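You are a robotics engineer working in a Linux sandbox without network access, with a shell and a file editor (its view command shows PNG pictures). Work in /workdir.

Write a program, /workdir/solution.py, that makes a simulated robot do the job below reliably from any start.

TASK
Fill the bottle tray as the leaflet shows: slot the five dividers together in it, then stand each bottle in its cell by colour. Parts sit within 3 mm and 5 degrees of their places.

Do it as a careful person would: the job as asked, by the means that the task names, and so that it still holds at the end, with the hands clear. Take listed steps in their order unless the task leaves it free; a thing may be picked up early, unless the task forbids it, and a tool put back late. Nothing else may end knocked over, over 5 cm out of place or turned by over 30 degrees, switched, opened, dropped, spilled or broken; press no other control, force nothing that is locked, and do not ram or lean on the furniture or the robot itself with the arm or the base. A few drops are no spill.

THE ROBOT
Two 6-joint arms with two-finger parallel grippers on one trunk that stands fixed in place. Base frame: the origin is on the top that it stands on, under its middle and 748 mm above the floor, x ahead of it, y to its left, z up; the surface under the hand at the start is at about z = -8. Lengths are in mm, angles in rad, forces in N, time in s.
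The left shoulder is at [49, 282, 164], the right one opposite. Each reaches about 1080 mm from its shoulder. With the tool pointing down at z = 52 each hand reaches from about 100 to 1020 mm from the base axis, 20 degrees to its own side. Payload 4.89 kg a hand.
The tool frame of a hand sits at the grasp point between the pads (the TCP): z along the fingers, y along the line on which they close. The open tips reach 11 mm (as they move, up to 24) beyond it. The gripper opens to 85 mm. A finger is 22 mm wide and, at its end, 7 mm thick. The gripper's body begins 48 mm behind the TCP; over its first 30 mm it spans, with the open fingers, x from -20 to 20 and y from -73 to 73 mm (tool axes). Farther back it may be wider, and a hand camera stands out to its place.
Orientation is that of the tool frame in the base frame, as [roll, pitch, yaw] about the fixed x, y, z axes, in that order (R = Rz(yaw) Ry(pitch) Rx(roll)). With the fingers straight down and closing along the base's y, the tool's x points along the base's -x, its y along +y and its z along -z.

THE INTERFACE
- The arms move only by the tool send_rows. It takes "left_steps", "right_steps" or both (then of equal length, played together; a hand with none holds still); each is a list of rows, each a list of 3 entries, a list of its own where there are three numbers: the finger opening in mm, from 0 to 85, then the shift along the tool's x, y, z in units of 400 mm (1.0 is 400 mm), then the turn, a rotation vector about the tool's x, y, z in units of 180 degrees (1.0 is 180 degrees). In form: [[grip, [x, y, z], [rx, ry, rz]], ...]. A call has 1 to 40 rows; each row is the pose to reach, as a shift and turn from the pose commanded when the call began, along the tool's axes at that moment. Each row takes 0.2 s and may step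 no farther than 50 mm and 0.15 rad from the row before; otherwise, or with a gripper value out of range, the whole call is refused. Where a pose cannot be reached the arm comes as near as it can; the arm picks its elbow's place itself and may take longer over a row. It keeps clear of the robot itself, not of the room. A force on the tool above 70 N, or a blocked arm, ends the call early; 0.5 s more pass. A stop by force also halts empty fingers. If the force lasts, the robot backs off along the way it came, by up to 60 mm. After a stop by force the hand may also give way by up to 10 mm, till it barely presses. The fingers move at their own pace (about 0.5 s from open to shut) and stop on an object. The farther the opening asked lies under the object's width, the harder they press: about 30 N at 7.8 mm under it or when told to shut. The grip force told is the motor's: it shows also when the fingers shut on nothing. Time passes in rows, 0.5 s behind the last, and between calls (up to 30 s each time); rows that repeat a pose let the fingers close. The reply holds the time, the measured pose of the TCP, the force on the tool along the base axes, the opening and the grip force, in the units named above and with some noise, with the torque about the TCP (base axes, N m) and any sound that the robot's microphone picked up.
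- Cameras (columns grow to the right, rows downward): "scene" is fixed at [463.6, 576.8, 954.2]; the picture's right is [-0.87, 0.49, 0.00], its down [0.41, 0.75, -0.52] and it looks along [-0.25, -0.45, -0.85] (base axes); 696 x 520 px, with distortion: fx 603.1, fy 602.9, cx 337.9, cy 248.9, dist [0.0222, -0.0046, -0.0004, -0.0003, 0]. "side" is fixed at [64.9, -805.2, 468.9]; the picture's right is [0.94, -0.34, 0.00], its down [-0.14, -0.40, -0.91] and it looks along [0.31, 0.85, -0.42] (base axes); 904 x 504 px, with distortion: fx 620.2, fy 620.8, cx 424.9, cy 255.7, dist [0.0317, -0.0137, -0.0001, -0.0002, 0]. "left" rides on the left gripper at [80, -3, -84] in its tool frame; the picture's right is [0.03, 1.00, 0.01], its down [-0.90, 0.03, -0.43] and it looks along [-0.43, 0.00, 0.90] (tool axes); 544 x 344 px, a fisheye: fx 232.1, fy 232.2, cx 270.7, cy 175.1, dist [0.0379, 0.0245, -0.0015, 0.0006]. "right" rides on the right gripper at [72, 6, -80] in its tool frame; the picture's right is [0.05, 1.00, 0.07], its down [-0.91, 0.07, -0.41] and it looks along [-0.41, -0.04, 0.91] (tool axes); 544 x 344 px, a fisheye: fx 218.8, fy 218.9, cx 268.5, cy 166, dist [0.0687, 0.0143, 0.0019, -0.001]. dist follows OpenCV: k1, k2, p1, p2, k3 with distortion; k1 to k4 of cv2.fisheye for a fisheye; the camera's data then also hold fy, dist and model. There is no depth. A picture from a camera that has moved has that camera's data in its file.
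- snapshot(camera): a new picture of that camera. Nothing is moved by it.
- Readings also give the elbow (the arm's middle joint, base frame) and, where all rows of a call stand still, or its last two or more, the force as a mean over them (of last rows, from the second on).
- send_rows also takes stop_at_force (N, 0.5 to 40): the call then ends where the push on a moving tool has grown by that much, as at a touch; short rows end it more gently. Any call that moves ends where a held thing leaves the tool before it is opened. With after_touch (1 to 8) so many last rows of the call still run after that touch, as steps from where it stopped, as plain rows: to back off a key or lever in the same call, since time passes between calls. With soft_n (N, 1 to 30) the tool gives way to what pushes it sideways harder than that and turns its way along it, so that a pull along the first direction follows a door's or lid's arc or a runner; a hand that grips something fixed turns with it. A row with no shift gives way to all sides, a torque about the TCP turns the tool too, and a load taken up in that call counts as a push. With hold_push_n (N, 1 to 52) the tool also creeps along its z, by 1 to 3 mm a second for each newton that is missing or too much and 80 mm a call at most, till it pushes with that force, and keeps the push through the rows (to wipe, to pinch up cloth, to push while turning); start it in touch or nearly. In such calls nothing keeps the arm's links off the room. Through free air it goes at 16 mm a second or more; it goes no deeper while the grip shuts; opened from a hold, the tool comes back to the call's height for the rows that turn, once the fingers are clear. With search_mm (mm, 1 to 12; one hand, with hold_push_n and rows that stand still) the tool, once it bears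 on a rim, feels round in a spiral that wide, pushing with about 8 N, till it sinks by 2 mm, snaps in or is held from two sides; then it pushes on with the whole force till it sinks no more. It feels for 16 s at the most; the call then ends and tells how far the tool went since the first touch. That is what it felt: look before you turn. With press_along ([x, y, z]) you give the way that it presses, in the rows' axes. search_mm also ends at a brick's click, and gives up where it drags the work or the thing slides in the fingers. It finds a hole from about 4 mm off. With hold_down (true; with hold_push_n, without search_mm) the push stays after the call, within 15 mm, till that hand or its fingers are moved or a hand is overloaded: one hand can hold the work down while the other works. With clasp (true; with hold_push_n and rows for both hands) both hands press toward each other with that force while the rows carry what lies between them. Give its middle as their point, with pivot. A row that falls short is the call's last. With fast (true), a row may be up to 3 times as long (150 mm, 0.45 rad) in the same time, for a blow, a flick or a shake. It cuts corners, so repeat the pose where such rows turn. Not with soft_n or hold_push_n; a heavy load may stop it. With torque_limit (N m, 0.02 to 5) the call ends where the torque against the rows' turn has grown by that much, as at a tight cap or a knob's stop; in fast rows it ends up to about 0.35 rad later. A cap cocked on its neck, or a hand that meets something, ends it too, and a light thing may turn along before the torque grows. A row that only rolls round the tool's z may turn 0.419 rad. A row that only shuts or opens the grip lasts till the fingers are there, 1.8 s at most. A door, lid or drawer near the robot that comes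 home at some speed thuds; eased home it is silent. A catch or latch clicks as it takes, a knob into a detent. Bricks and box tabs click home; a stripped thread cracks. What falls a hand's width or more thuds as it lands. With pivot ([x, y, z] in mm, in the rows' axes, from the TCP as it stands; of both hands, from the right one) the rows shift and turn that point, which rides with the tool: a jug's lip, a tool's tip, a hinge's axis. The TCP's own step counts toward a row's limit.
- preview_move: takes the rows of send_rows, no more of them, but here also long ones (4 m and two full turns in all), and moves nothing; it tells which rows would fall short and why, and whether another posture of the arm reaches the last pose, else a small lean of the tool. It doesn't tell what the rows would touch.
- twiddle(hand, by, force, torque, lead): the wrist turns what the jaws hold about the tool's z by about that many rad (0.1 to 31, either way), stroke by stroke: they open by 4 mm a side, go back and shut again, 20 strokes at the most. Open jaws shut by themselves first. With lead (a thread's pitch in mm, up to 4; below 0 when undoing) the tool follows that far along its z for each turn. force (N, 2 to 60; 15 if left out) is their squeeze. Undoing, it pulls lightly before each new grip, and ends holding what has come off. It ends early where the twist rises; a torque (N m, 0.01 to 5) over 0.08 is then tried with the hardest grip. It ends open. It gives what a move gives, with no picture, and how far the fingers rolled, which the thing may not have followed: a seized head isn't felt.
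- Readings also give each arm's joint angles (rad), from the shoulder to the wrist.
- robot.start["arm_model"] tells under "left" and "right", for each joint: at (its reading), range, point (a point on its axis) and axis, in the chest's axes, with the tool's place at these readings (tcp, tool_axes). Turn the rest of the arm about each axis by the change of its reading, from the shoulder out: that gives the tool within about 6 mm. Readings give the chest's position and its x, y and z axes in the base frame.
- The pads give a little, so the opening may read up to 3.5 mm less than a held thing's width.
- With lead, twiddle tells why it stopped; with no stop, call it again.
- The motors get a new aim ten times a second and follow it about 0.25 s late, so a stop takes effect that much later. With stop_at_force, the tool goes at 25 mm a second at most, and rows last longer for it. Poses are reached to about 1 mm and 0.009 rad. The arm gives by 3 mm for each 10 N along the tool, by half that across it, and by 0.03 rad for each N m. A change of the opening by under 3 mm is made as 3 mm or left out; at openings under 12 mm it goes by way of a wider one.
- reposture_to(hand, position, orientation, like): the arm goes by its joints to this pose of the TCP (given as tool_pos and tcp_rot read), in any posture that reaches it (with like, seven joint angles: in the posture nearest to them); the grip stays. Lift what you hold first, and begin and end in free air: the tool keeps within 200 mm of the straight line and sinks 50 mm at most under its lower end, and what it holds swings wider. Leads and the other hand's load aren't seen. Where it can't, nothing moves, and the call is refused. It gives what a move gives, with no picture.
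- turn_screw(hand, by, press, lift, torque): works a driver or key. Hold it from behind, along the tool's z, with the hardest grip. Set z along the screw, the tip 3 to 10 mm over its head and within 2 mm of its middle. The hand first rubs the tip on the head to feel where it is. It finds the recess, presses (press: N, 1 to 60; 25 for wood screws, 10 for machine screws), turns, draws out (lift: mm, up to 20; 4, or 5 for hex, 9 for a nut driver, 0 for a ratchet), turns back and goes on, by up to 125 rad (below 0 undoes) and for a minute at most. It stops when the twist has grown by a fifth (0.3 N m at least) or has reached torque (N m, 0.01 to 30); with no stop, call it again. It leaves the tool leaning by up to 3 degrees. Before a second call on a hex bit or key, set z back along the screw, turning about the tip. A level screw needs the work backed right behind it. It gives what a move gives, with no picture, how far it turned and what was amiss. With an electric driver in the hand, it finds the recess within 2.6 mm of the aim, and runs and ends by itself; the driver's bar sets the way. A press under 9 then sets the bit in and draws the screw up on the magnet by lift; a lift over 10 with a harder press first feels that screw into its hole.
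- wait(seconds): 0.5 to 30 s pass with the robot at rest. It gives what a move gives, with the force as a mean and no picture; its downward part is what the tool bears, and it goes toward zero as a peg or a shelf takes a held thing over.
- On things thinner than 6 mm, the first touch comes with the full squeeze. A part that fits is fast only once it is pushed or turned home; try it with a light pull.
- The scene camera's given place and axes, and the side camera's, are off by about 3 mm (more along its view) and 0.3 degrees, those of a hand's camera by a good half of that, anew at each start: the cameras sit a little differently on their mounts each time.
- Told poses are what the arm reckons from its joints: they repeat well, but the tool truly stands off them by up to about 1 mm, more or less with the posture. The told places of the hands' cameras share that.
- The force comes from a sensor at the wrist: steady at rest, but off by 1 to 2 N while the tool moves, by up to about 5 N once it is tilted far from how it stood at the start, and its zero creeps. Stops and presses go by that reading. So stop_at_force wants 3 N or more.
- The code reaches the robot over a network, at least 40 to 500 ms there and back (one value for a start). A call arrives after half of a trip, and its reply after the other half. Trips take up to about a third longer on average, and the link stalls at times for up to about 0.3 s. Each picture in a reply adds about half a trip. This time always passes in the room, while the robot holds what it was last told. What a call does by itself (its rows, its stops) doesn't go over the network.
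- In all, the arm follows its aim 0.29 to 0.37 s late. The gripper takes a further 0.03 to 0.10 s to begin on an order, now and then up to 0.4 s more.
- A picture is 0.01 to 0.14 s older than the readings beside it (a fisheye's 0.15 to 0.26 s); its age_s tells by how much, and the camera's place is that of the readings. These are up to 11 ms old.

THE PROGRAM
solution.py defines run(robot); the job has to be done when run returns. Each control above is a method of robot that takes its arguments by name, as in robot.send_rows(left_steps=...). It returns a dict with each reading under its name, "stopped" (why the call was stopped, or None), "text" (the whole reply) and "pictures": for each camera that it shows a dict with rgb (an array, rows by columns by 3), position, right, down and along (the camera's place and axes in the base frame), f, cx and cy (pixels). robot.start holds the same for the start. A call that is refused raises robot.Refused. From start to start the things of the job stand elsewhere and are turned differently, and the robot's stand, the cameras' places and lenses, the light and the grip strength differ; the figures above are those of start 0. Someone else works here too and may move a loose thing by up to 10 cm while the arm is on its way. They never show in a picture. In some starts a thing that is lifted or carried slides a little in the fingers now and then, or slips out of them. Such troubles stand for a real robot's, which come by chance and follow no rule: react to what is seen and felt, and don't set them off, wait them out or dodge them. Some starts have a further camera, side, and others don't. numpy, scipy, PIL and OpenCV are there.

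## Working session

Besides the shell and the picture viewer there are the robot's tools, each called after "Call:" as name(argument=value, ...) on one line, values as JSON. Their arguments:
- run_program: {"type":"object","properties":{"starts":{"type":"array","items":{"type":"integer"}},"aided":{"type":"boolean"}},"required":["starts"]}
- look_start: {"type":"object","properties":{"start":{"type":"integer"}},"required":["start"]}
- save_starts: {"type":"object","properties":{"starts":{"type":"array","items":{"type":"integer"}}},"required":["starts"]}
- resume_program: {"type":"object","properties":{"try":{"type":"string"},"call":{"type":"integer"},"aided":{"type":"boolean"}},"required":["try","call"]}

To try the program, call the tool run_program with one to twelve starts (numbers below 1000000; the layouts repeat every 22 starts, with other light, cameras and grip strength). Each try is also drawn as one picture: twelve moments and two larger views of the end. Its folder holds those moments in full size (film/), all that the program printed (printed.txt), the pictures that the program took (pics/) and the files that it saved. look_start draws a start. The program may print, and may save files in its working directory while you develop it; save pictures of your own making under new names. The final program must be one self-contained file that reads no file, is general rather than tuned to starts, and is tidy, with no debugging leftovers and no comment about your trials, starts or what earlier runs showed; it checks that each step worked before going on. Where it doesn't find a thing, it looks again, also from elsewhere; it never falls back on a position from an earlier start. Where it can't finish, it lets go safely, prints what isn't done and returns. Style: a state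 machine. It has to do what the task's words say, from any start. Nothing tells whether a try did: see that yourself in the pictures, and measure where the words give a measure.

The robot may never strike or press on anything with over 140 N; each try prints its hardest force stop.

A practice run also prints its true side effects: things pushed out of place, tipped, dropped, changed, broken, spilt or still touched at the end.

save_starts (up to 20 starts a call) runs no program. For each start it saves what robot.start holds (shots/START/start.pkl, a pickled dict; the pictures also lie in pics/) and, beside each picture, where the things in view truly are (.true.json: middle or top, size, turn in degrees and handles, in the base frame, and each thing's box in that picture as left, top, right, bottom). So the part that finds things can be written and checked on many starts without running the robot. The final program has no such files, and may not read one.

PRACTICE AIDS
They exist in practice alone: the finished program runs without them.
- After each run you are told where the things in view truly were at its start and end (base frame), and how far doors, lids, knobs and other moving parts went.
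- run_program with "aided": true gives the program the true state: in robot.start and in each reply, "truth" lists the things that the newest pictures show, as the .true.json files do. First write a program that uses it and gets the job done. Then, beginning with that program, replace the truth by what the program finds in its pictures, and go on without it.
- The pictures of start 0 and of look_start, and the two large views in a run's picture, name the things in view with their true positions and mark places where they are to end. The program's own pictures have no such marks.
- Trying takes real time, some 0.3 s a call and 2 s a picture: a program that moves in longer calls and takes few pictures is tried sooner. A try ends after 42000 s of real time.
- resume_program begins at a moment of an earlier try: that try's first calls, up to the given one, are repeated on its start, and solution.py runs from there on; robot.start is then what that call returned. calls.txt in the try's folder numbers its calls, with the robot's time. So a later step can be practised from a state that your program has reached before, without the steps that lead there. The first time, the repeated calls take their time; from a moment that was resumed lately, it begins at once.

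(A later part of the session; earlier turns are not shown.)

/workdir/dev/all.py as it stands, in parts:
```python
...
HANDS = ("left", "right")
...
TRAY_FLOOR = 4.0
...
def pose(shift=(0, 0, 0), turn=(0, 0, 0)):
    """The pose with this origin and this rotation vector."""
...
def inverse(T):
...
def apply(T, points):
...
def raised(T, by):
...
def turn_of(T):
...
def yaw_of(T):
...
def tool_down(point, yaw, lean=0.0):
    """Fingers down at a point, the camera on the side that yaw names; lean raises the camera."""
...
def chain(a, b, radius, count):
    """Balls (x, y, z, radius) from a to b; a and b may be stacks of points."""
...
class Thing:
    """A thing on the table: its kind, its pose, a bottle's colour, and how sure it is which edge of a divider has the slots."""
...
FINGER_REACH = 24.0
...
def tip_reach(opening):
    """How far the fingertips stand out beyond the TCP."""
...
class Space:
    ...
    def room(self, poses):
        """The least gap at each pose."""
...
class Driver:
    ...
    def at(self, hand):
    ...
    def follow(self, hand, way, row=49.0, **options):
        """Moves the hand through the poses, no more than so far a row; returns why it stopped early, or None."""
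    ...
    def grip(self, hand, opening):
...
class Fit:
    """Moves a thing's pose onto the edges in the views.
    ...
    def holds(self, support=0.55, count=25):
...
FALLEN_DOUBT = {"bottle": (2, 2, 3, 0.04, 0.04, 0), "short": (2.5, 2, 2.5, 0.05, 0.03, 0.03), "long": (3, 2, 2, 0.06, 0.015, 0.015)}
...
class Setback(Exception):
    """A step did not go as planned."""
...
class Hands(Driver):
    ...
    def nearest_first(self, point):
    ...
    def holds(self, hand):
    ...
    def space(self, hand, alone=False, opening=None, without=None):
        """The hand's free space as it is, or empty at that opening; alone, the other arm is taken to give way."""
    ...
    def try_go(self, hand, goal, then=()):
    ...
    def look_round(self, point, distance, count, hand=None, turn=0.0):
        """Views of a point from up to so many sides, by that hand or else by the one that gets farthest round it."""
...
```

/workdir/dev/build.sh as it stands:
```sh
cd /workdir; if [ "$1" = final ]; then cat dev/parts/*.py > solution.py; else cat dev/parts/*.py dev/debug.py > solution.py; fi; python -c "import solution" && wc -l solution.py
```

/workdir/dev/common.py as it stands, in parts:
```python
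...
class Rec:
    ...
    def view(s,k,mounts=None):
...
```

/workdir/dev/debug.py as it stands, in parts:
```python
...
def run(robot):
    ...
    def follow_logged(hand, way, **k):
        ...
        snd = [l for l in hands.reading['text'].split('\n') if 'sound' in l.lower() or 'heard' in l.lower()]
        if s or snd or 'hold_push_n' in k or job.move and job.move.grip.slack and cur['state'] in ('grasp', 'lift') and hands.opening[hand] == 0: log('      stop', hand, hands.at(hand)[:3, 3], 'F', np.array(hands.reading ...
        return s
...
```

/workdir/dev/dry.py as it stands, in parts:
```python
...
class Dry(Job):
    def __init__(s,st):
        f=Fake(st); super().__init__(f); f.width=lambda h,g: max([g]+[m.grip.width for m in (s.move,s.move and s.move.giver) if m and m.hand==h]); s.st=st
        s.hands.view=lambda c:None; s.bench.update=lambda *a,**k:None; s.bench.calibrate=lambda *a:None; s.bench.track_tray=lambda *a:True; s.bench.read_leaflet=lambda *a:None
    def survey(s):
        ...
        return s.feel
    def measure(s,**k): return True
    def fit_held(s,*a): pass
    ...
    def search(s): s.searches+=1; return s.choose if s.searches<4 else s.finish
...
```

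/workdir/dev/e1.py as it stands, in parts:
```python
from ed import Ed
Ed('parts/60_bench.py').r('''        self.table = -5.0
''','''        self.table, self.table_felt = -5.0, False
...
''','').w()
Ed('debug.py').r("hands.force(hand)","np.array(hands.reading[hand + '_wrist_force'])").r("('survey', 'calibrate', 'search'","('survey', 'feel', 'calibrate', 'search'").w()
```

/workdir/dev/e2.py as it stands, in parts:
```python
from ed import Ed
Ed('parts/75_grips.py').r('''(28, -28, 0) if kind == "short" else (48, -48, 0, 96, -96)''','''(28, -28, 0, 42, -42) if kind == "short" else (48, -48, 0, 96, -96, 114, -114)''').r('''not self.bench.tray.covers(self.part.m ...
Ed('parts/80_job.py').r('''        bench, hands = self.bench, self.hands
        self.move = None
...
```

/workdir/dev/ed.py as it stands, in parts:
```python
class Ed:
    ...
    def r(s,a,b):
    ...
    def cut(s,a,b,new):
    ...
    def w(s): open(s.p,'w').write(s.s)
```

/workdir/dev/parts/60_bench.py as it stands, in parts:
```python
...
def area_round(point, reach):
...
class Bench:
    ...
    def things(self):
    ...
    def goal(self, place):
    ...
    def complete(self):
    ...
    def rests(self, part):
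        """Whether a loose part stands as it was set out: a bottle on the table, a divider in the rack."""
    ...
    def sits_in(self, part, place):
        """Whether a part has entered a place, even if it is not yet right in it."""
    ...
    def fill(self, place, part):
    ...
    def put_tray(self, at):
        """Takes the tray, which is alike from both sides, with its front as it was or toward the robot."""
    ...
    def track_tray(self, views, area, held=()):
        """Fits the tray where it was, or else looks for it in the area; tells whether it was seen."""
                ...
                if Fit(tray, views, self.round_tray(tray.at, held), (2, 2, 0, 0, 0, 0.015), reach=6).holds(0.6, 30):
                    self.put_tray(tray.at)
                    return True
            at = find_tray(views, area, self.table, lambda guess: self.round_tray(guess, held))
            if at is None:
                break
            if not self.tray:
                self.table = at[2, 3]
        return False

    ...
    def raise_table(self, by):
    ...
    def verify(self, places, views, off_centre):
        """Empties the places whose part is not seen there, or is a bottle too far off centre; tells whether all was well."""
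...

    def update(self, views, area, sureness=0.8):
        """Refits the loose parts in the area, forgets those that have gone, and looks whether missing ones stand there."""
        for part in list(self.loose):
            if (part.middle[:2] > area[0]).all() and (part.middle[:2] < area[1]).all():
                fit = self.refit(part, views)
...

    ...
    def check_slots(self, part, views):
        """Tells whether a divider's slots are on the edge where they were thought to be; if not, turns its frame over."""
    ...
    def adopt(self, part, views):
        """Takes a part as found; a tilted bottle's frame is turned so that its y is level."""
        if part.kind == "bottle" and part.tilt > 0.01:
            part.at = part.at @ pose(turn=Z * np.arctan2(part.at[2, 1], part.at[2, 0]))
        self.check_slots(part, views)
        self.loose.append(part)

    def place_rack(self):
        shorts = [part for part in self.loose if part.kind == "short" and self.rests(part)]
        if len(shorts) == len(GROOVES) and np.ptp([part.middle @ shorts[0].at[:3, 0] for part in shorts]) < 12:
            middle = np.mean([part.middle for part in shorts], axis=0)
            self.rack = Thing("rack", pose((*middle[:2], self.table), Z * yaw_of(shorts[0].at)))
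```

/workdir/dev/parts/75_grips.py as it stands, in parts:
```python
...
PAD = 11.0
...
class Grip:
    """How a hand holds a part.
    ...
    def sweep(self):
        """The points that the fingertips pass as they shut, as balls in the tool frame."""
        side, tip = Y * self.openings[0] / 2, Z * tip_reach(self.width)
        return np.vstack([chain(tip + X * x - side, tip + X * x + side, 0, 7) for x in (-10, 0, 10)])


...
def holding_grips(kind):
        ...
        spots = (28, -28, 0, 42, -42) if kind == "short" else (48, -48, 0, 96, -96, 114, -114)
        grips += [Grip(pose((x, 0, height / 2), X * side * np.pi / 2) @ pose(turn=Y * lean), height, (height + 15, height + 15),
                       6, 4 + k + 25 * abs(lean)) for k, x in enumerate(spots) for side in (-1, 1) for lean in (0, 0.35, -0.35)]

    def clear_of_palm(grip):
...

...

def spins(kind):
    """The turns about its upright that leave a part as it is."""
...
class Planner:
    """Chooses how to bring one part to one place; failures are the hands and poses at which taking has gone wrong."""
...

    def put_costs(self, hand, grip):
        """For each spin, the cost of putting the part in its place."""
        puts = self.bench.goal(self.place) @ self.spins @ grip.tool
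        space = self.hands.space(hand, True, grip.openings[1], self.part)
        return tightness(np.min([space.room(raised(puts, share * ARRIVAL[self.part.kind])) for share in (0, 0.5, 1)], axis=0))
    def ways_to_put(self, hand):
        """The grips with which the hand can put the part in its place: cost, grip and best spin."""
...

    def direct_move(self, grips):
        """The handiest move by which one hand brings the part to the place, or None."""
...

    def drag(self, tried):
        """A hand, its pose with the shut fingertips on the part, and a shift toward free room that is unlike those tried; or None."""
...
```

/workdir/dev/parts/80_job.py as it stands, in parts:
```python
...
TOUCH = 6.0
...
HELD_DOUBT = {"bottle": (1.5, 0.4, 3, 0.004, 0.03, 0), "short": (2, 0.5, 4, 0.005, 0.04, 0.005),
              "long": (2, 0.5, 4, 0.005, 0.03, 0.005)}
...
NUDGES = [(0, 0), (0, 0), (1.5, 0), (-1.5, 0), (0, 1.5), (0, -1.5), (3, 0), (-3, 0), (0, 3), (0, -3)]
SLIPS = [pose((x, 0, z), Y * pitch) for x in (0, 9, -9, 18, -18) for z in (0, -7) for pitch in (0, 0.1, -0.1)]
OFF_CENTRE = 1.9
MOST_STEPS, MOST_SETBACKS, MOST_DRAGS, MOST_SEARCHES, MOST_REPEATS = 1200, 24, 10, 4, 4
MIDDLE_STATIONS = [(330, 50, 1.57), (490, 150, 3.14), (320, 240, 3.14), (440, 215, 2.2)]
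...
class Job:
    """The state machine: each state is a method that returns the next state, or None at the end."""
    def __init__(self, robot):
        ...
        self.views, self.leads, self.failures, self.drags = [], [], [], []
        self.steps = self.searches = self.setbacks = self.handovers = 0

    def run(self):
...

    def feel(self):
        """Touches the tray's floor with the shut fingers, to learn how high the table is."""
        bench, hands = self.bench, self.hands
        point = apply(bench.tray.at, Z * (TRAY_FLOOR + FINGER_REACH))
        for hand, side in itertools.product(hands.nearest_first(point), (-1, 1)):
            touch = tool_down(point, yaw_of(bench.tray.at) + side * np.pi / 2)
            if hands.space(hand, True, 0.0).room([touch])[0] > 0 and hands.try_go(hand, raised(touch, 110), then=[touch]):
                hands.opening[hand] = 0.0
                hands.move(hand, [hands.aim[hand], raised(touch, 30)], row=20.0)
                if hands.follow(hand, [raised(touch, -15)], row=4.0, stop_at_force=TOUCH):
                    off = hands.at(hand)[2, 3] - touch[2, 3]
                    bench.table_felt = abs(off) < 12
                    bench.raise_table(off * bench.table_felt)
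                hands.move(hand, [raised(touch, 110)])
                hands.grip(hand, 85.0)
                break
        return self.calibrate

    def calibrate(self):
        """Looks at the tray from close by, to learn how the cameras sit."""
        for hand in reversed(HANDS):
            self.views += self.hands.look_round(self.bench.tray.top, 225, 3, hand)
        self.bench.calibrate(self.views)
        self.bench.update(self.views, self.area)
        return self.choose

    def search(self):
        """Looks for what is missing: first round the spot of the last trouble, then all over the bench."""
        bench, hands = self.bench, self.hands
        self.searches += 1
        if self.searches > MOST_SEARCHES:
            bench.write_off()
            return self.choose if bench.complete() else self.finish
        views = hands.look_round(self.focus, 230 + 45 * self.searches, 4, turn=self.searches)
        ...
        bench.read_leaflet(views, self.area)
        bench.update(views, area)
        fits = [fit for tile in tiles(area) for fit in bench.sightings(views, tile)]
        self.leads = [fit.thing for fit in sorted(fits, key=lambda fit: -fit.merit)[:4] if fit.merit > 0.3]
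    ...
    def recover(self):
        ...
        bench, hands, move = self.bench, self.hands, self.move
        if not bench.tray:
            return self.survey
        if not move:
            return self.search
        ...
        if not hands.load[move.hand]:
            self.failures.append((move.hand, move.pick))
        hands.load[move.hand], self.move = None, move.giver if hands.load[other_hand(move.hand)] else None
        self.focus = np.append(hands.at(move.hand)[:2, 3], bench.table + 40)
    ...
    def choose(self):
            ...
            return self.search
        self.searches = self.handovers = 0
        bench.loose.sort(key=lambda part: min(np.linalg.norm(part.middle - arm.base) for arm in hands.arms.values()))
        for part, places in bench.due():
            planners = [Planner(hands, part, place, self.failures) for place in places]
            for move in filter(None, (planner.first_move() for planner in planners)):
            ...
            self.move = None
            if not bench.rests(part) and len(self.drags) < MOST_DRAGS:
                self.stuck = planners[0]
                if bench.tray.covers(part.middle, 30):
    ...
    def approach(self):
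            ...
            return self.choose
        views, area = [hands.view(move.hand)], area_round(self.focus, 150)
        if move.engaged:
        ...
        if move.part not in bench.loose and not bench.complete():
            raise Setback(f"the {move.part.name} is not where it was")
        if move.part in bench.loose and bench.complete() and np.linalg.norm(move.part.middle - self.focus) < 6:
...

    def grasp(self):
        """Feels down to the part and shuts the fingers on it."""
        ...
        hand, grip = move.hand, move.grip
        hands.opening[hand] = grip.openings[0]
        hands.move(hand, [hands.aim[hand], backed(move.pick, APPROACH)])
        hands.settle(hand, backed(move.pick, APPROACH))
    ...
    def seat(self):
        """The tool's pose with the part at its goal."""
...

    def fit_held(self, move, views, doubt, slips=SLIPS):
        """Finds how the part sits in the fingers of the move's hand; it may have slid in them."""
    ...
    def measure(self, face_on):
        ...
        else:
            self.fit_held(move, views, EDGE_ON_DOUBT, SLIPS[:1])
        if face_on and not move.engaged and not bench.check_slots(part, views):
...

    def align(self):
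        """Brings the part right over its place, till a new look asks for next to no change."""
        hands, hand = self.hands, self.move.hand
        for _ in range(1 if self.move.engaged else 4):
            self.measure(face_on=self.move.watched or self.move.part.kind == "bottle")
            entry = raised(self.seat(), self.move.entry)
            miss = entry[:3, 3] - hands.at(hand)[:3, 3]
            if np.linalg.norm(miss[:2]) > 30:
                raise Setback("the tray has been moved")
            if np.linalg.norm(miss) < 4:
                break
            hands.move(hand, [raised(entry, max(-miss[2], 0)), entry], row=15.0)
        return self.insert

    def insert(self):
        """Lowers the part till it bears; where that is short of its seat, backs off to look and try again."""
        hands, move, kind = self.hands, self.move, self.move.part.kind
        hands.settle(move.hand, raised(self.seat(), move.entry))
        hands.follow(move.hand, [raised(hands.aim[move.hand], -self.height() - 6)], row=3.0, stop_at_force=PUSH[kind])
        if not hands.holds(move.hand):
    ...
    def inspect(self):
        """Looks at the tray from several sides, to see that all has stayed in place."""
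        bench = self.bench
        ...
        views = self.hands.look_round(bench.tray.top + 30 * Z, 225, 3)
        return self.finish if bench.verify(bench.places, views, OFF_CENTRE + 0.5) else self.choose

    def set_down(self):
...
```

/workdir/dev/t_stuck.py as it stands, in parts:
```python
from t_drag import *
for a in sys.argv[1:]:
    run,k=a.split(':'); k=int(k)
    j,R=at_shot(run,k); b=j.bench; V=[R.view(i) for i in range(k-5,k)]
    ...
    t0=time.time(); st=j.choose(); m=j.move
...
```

View /workdir/dev/m1.png

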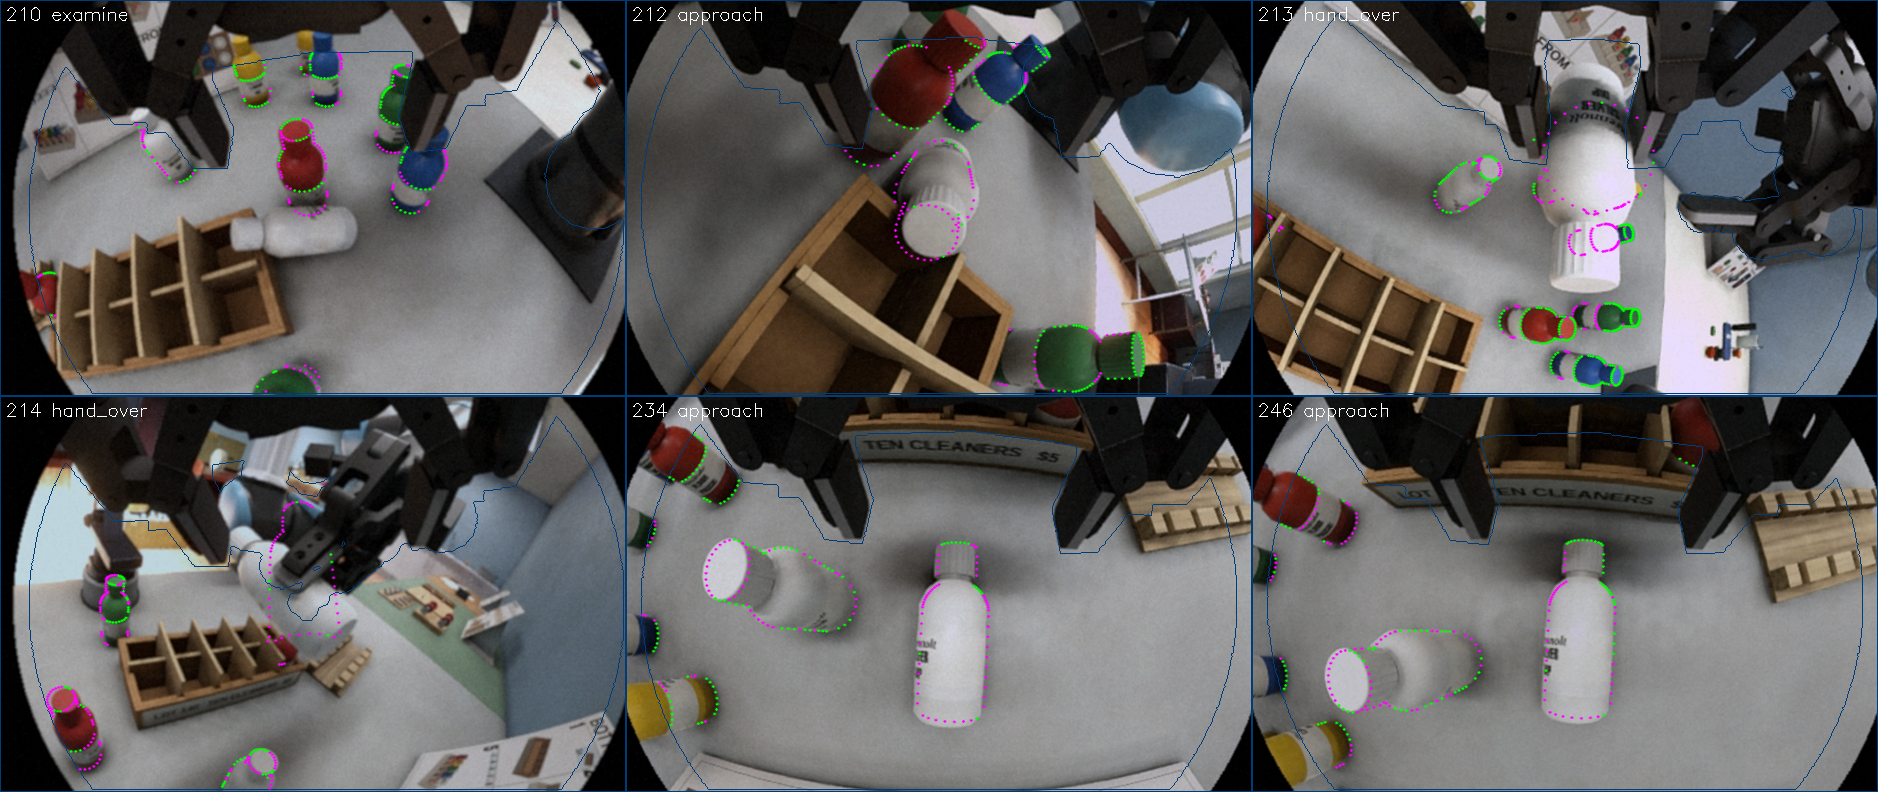

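```bash
cd /workdir/dev; cat > e3.py <<'E'
from ed import Ed
e=Ed('parts/80_job.py')
e.r('''SLIPS = [pose((x, 0, z), Y * pitch) for x in (0, 9, -9, 18, -18) for z in (0, -7) for pitch in (0, 0.1, -0.1)]
''','''SLIDES = [(x, z, turn) for x in (0, 9, -9, 18, -18) for z in (0, -7) for turn in (0, 0.1, -0.1)]
SWINGS = [(x, z, side * turn / 10) for x, z in ((0, 0), (6, -5), (-6, -5)) for turn in range(2, 11) for side in (1, -1)]
''').r("1200, 24, 10, 4, 4","1200, 24, 6, 4, 4")
e.r('''        self.steps = self.searches = self.setbacks = self.handovers = 0
''','''        self.steps = self.searches = self.setbacks = self.handovers = self.approaches = 0
        self.calibrated = self.troubled = False
''')
e.cut('''    def feel(self):''','''    def search(self):''','''    def feel(self):
        """Touches the tray's floor with the shut fingers, to learn how high the table is."""
        bench, hands = self.bench, self.hands
        point = apply(bench.tray.at, Z * (TRAY_FLOOR + FINGER_REACH))
        for hand, side in itertools.product(hands.nearest_first(point), (-1, 1)):
            touch = tool_down(point, yaw_of(bench.tray.at) + side * np.pi / 2)
            if hands.space(hand, True, 0.0).room([touch])[0] > 0 and hands.try_go(hand, raised(touch, 110), then=[touch]):
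                seen = bench.track_tray([hands.view(hand)], area_round(point, 260))
                if not seen or np.linalg.norm(bench.tray.middle - self.focus) > 8:
                    raise Setback("the tray is not where it was")
                hands.grip(hand, 0.0)
                if hands.follow(hand, [raised(touch, -15)], row=4.0, stop_at_force=TOUCH):
                    off = hands.at(hand)[2, 3] - touch[2, 3]
                    bench.table_felt = abs(off) < 12
                    bench.raise_table(off * bench.table_felt)
                hands.move(hand, [raised(touch, 110)])
                hands.grip(hand, 85.0)
                if not bench.table_felt:
                    raise Setback("the tray's floor was not felt where it was seen")
                break
        return self.calibrate

    def calibrate(self):
        """Looks at the tray from close by, to learn how the cameras sit."""
        for hand in reversed(HANDS):
            self.views += self.hands.look_round(self.bench.tray.top, 225, 3, hand)
        self.calibrated = self.bench.calibrate(self.views)
        if not self.calibrated:
            raise Setback("the pictures do not agree on where the tray is")
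        self.bench.update(self.views, self.area)
        return self.choose

''')
e.r('''        self.searches += 1
        if self''','''        self.searches, self.troubled = self.searches + 1, True
        if self''')
e.r('''        bench.update(views, area)
        fits =''','''        bench.update(views, area, sureness=0.87 - 0.07 * self.searches)
        fits =''')
e.r('''        if not bench.tray:
            return self.survey
''','''        if not bench.tray or not self.calibrated and self.setbacks < MOST_REPEATS:
            return self.survey
''')
e.r('''        self.searches = self.handovers = 0
        bench.loose''','''        self.searches = self.handovers = 0
        if self.troubled and any(place.part for place in bench.places):
            return self.inspect
        bench.loose''')
e.r('''            if not bench.rests(part) and len(self.drags) < MOST_DRAGS:
''','''            if len(self.drags) < MOST_DRAGS and planners[0].may_drag():
''')
e.cut('''        views, area = [hands.view(move.hand)], area_round(self.focus, 150)''','''    def grasp''','''        views, area, seen_at = [hands.view(move.hand)], area_round(self.focus, 150), move.part.at
        if move.engaged:
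            bench.track_tray(views, area)
        self.approaches += 1
        spared = [part for part in bench.loose if part is not move.part and (self.approaches > 2 or not bench.rests(part))]
        bench.update(views, area, spared=spared)
        if move.part.kind != "bottle" and not bench.rests(move.part):
            move.part.at = seen_at
        if move.part not in bench.loose and not bench.complete():
            self.failures.append((move.hand, move.pick))
            raise Setback(f"the {move.part.name} is not where it was")
        if move.part in bench.loose and bench.complete() and np.linalg.norm(move.part.middle - self.focus) < 6:
            return self.grasp
        return self.choose

''').r('''            self.failures.append((move.hand, move.pick))
            raise Setback(f"the {move.part.name} is not where''','''            raise Setback(f"the {move.part.name} is not where''')
e.r('''        hands.opening[hand] = grip.openings[0]
        hands.move(hand, [hands.aim''','''        hands.opening[hand], self.approaches = grip.openings[0], 0
        hands.move(hand, [hands.aim''')
e.cut('''    def fit_held(self''','''    def measure''','''    def fit_held(self, move, views, doubt, slips=SLIDES + SWINGS):
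        """Finds how the part sits in the fingers of the move's hand; it may have slid or swung in them."""
        hands, hand, part = self.hands, move.hand, move.part
        if not hands.holds(hand):
            raise Setback("the part has slipped out")
        part.at = hands.at(hand) @ hands.load[hand].at
        pads = apply(inverse(hands.load[hand].at), Z * (tip_reach(move.grip.width) - PAD))
        best, best_score = None, -np.inf
        for x, z, turn in slips:
            guess = Thing(part.kind, part.at @ pose(pads + (x, 0, z), Y * turn) @ pose(-pads), part.colour)
            fit = Fit(guess, views, self.bench.things(), doubt, pads, reach=12)
            score = 2 * fit.support + fit.end_support + 0.3 * (best is None) - 0.2 * abs(turn)
            if score > best_score:
                best, best_score = fit, score
            if fit.holds(0.65) and fit.end_support > 0.55 and not (x or z or turn):
                break
        if best.holds(0.5):
            part.at = best.thing.at
            hands.load[hand].at = inverse(hands.at(hand)) @ part.at

''').r("SLIPS[:1]","SLIDES[:1]")
e.cut('''    def align(self):''','''    def insert''','''    def align(self):
        """Brings the part right over its place, till a new look asks for next to no change."""
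        hands, move, hand = self.hands, self.move, self.move.hand
        for _ in range(1 if move.engaged else 4):
            self.measure(face_on=move.watched or move.part.kind == "bottle")
            entry = raised(self.seat(), move.entry)
            miss = entry[:3, 3] - hands.at(hand)[:3, 3]
            if np.linalg.norm(turn_of(inverse(entry) @ hands.at(hand))) > 0.15 and not move.engaged:
                move.end_spin = Planner(hands, move.part, move.place, self.failures).spin_as_held(move)
                raise Setback(f"the {move.part.name} is askew over its place")
            if np.linalg.norm(miss[:2]) > 30:
                raise Setback("the tray has been moved")
            if np.linalg.norm(miss) < 4:
                break
            feeling = {} if move.engaged else {"stop_at_force": TOUCH}
            hands.move(hand, [raised(entry, max(-miss[2], 0)), entry], row=5.0, **feeling)
        return self.insert

''')
e.r('''        return self.finish if bench.verify(bench.places, views, OFF_CENTRE + 0.5) else self.choose
''','''        midway, self.troubled = self.troubled, False
        return self.finish if bench.verify(bench.places, views, OFF_CENTRE + 0.5) and not midway else self.choose
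''').r('''"""Looks at the tray from several sides, to see that all has stayed in place."""''','''"""After a trouble, and at the end, looks at the tray from several sides to see that all has stayed in place."""''')
e.w()

e=Ed('parts/60_bench.py')
e.r('''            self.put_tray(tray.at)
        else:
            for camera, mount in before.items():
                self.mounts[camera][:] = mount
''','''            self.put_tray(tray.at)
            return True
        for camera, mount in before.items():
            self.mounts[camera][:] = mount
        return False
''').r('''    def update(self, views, area, sureness=0.8):
        """Refits the loose parts in the area, forgets those that have gone, and looks whether missing ones stand there."""
        for part in list(self.loose):
            if (part''','''    def update(self, views, area, sureness=0.8, spared=()):
        """Refits the loose parts in the area but the spared, forgets those that have gone, and looks whether missing ones stand there."""
        for part in list(self.loose):
            if part not in spared and (part''').r('''        """Takes a part as found; a tilted bottle's frame is turned so that its y is level."""
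''','''        """Takes a part as found, loose or right in a place; a tilted bottle's frame is turned so that its y is level."""
''').r('''        self.check_slots(part, views)
        self.loose.append(part)
''','''        self.check_slots(part, views)
        for place in self.places:
            home = Thing(place.wants.kind, self.goal(place), place.wants.colour)
            if not place.part and home.name == part.name and self.sits_in(part, place) and part.tilt < 0.035:
                if np.linalg.norm(part.middle - home.middle) < 1.5:
                    return self.fill(place, part)
        self.loose.append(part)
''').w()

e=Ed('parts/75_grips.py')
e.r('''        side, tip = Y * self.openings[0] / 2, Z * tip_reach(self.width)
        return np.vstack([chain(tip + X * x - side, tip + X * x + side, 0, 7) for x in (-10, 0, 10)])
''','''        return np.array([(x, side * opening / 2, tip_reach(opening) - 2, 0) for x in (-10, -5, 0, 5, 10) for side in (-1, 1)
                         for opening in np.linspace(self.width, self.openings[0], 4)])
''').r('''        grips += [Grip(pose((x, 0, height / 2), X * side * np.pi / 2) @ pose(turn=Y * lean), height, (height + 15, height + 15),
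                       6, 4 + k + 25 * abs(lean)) for k, x in enumerate(spots) for side in (-1, 1) for lean in (0, 0.35, -0.35)]
''','''        ways = [(np.eye(4), 6, 4), (pose(turn=Y * 0.35), 6, 13), (pose(turn=Y * -0.35), 6, 13), (pose(Z * (2 - PAD)), 1, 20)]
        grips += [Grip(pose((x, 0, height / 2), X * side * np.pi / 2) @ way, height, (height + 15, height + 15), give, cost + k)
                  for k, x in enumerate(spots) for side in (-1, 1) for way, give, cost in ways]
''').r('''    def put_costs(self, hand, grip):
        """For each spin, the cost of putting the part in its place."""
        puts = self.bench.goal(self.place) @ self.spins @ grip.tool
''','''    def put_costs(self, hand, grip, tool=None):
        """For each spin, the cost of putting the part in its place; tool is the hand's pose at the part, if not the grip's own."""
        puts = self.bench.goal(self.place) @ self.spins @ (grip.tool if tool is None else tool)
''').r('''    def direct_move(self''','''    def spin_as_held(self, move):
        """The best spin with which the move's hand can put the part in its place as it now holds it, or None."""
        load = self.hands.load[move.hand].at
        turns = turn_of(inverse(self.hands.at(move.hand) @ load) @ self.bench.goal(self.place) @ self.spins)
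        costs = self.put_costs(move.hand, move.grip, inverse(load)) + np.linalg.norm(turns, axis=1)
        return self.spins[costs.argmin()] if costs.min() < np.inf else None

    def direct_move(self''').r('''    def drag(self, tried):''','''    def may_drag(self):
        """Whether the part has fallen, and could be put in its place if only it could be taken."""
        fallen = not self.bench.rests(self.part) and not self.bench.sits_in(self.part, self.place)
        return fallen and any(self.ways_to_put(hand) for hand in HANDS)

    def drag(self, tried):''').w()
Ed('debug.py').r("(s or '')[:40]","'HARD' if 'limit' in (s or '') else (s or '')[:40]").w()
Ed('dry.py').r("s.bench.calibrate=lambda *a:None","s.bench.calibrate=lambda *a:True").w()
E
python e3.py; python t_stuck.py 020_start24:28 020_start26:26 021_start118:28 021_start118:39 021_start118:50
cat > t_held.py <<'E'
from common import *
import types
def held(R,k,doubt=None):
    x=R.shots[k]; T=R.things(k); hs=[h for h,l in x['load'].items() if l is not None]; h=hs[0]
    j=Job.__new__(Job); part=T[-1]; j.bench=types.SimpleNamespace(things=lambda:T[:-1]); load={h:Thing(part.kind,x['load'][h].copy())}
    j.hands=types.SimpleNamespace(holds=lambda h:True,at=lambda h:x['at'][h],load=load)
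    m=types.SimpleNamespace(hand=h,part=part,grip=types.SimpleNamespace(width=x['width'][h])); a0=part.at.copy(); V=[R.view(k),R.view(k+1)]
    t0=time.time(); j.fit_held(m,V,(doubt or HELD_DOUBT)[part.kind]); dt=time.time()-t0
    tr=[t for q in (k,k+1) for t in R.shots[q]['truth'] or []]; t=min(tr,key=lambda t:np.linalg.norm(part.middle-t['centre'])) if tr else None
    f=Fit(Thing(part.kind,part.at,part.colour),V,T[:-1],np.zeros(6))
    return part,np.linalg.norm(turn_of(inverse(a0)@part.at)),t,f,dt
if __name__=='__main__':
  if len(sys.argv)<2:
    for run,k,d in (('021_start129',22,None),('021_start129',24,None),('021_start129',30,None),('021_start125',213,FALLEN_DOUBT),('021_start125',215,FALLEN_DOUBT),('021_start125',217,FALLEN_DOUBT)):
        p,turn,t,f,dt=held(Rec(run),k,d); print(run,k,'turn %.2f'%turn,p.middle-t['centre'],'%.1f/%s'%(np.degrees(p.tilt),t['tilt']),'%.2f/%.2f %.1fs'%(f.support,f.end_support,dt))
  for run in sys.argv[1:]:
    R=Rec(run); S=R.shots; n=w=0
    for k in range(len(S)-1):
        x=S[k]
        if x['tag']==S[k+1]['tag'] and x['cam'] in HANDS and x['load'][x['cam']] is not None and S[k+1]['cam']!=x['cam'] and (x['tag']=='show' or x['tag']=='align' and (S[k+1]['cam'] in HANDS or x['part'][0]=='bottle')):
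            p,turn,t,f,dt=held(R,k); n+=1; w+=dt>1
            if turn>0.08: print(run,k,p.name,'turn %.2f'%turn,p.middle-t['centre'],'%.1f/%s'%(np.degrees(p.tilt),t['tilt']),'%.2f/%.2f %.1fs'%(f.support,f.end_support,dt),flush=True)
    print(run,n,'wide',w,flush=True)
E
python t_held.py
```

```text
020_start24:28 approach ('long divider', 'left', 54.0, array([114.,   0.,  27.]), array([ 0.34, -0.94,  0.  ]), np.float64(71.99526319639193)) 3.4s
020_start26:26 drag None 3.5s
021_start118:28 approach ('long divider', 'left', 54.0, array([114.,   9.,  27.]), array([ 0., -1.,  0.]), np.float64(73.2144526491789)) 3.3s
021_start118:39 approach ('long divider', 'left', 54.0, array([114.,   9.,  27.]), array([ 0., -1.,  0.]), np.float64(72.80865287203959)) 3.2s
021_start118:50 approach ('long divider', 'left', 54.0, array([114.,   9.,  27.]), array([ 0., -1.,  0.]), np.float64(72.3726263389261)) 3.3s
021_start129 22 turn 0.58 [-0.83  0.05 -0.48] 33.2/33 0.97/0.91 1.7s
021_start129 24 turn 0.58 [-0.34 -0.12 -0.42] 33.0/33 0.96/0.90 1.7s
021_start129 30 turn 0.37 [-0.77  0.09 -0.71] 21.6/22 0.95/0.94 1.7s
021_start125 213 turn 0.67 [-0.51 -0.96 -1.33] 85.2/85 0.75/0.73 2.0s
021_start125 215 turn 0.58 [-0.1  -0.87 -1.76] 81.2/81 0.71/0.82 2.0s
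021_start125 217 turn 0.54 [-0.04 -0.74 -1.09] 80.0/80 0.65/0.74 2.0s
```

```bash
cd /workdir/dev; (python t_held.py 021_start110 021_start112 021_start114 021_start116 019_start31 019_start75 011_start25 011_start28 > /tmp/a.txt 2>&1 & python t_held.py 021_start120 021_start125 021_start129 019_start97 018_start53 011_start29 011_start30 011_start32 > /tmp/b.txt 2>&1; wait); cat /tmp/a.txt /tmp/b.txt
```

```text
021_start110 28 wide 2
021_start112 30 wide 2
021_start114 30 wide 1
021_start116 30 wide 0
019_start31 5 wide 0
019_start75 5 wide 0
011_start25 28 wide 5
011_start28 30 wide 1
021_start120 30 wide 2
021_start125 28 wide 11
021_start129 22 short divider turn 0.58 [-0.83  0.05 -0.48] 33.2/33 0.97/0.91 1.6s
021_start129 24 short divider turn 0.58 [-0.34 -0.12 -0.42] 33.0/33 0.96/0.90 1.6s
021_start129 26 short divider turn 0.38 [-1.1   0.44 -1.03] 21.5/22 0.95/0.91 1.7s
021_start129 28 short divider turn 0.38 [-1.01  0.13 -0.85] 21.6/22 0.95/0.93 1.7s
021_start129 30 short divider turn 0.37 [-0.77  0.09 -0.71] 21.6/22 0.95/0.94 1.6s
021_start129 37 wide 6
019_start97 5 wide 1
018_start53 5 wide 0
011_start29 30 wide 0
011_start30 31 wide 0
011_start32 30 wide 3
```

```bash
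cd /workdir/dev; python dry.py 9 16 | grep -v filled; sh build.sh
```

```text
feel: the tray's floor was not felt where it was seen
feel: the tray's floor was not felt where it was seen
feel: the tray's floor was not felt where it was seen
feel: the tray's floor was not felt where it was seen
Not in place: red bottle, yellow bottle, green bottle, blue bottle, white bottle, red bottle, yellow bottle, green bottle, blue bottle, white bottle, red bottle, yellow bottle, green bottle, blue bottle, white bottle, red bottle, yellow bottle, green bottle, blue bottle, white bottle, red bottle, yellow bottle, green bottle, blue bottle, white bottle, red bottle, yellow bottle, green bottle, blue bottle, white bottle
9 feel21 !! feel42 !! feel63 !! feel85 !! GL18-k0.13 sL6- sL11-k0.07 sL11-k0.29 sL6-k0.52 bL- bL- bL- bL- bL- bL- bL- bL- bL- bL- t=495 cpu 6 worst 0.7
feel: the tray's floor was not felt where it was seen
feel: the tray's floor was not felt where it was seen
feel: the tray's floor was not felt where it was seen
feel: the tray's floor was not felt where it was seen
Not in place: red bottle, yellow bottle, green bottle, blue bottle, white bottle, red bottle, yellow bottle, green bottle, blue bottle, white bottle, red bottle, yellow bottle, green bottle, blue bottle, white bottle, red bottle, yellow bottle, green bottle, blue bottle, white bottle, red bottle, yellow bottle, green bottle, blue bottle, white bottle, red bottle, yellow bottle, green bottle, blue bottle, white bottle
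16 feel19 !! feel38 !! feel58 !! feel78 !! GL sL sL6 sL sL bR6 bR bR- bR bR bR bR bR bR bR t=627 cpu 20 worst 3.6
2410 solution.py
```

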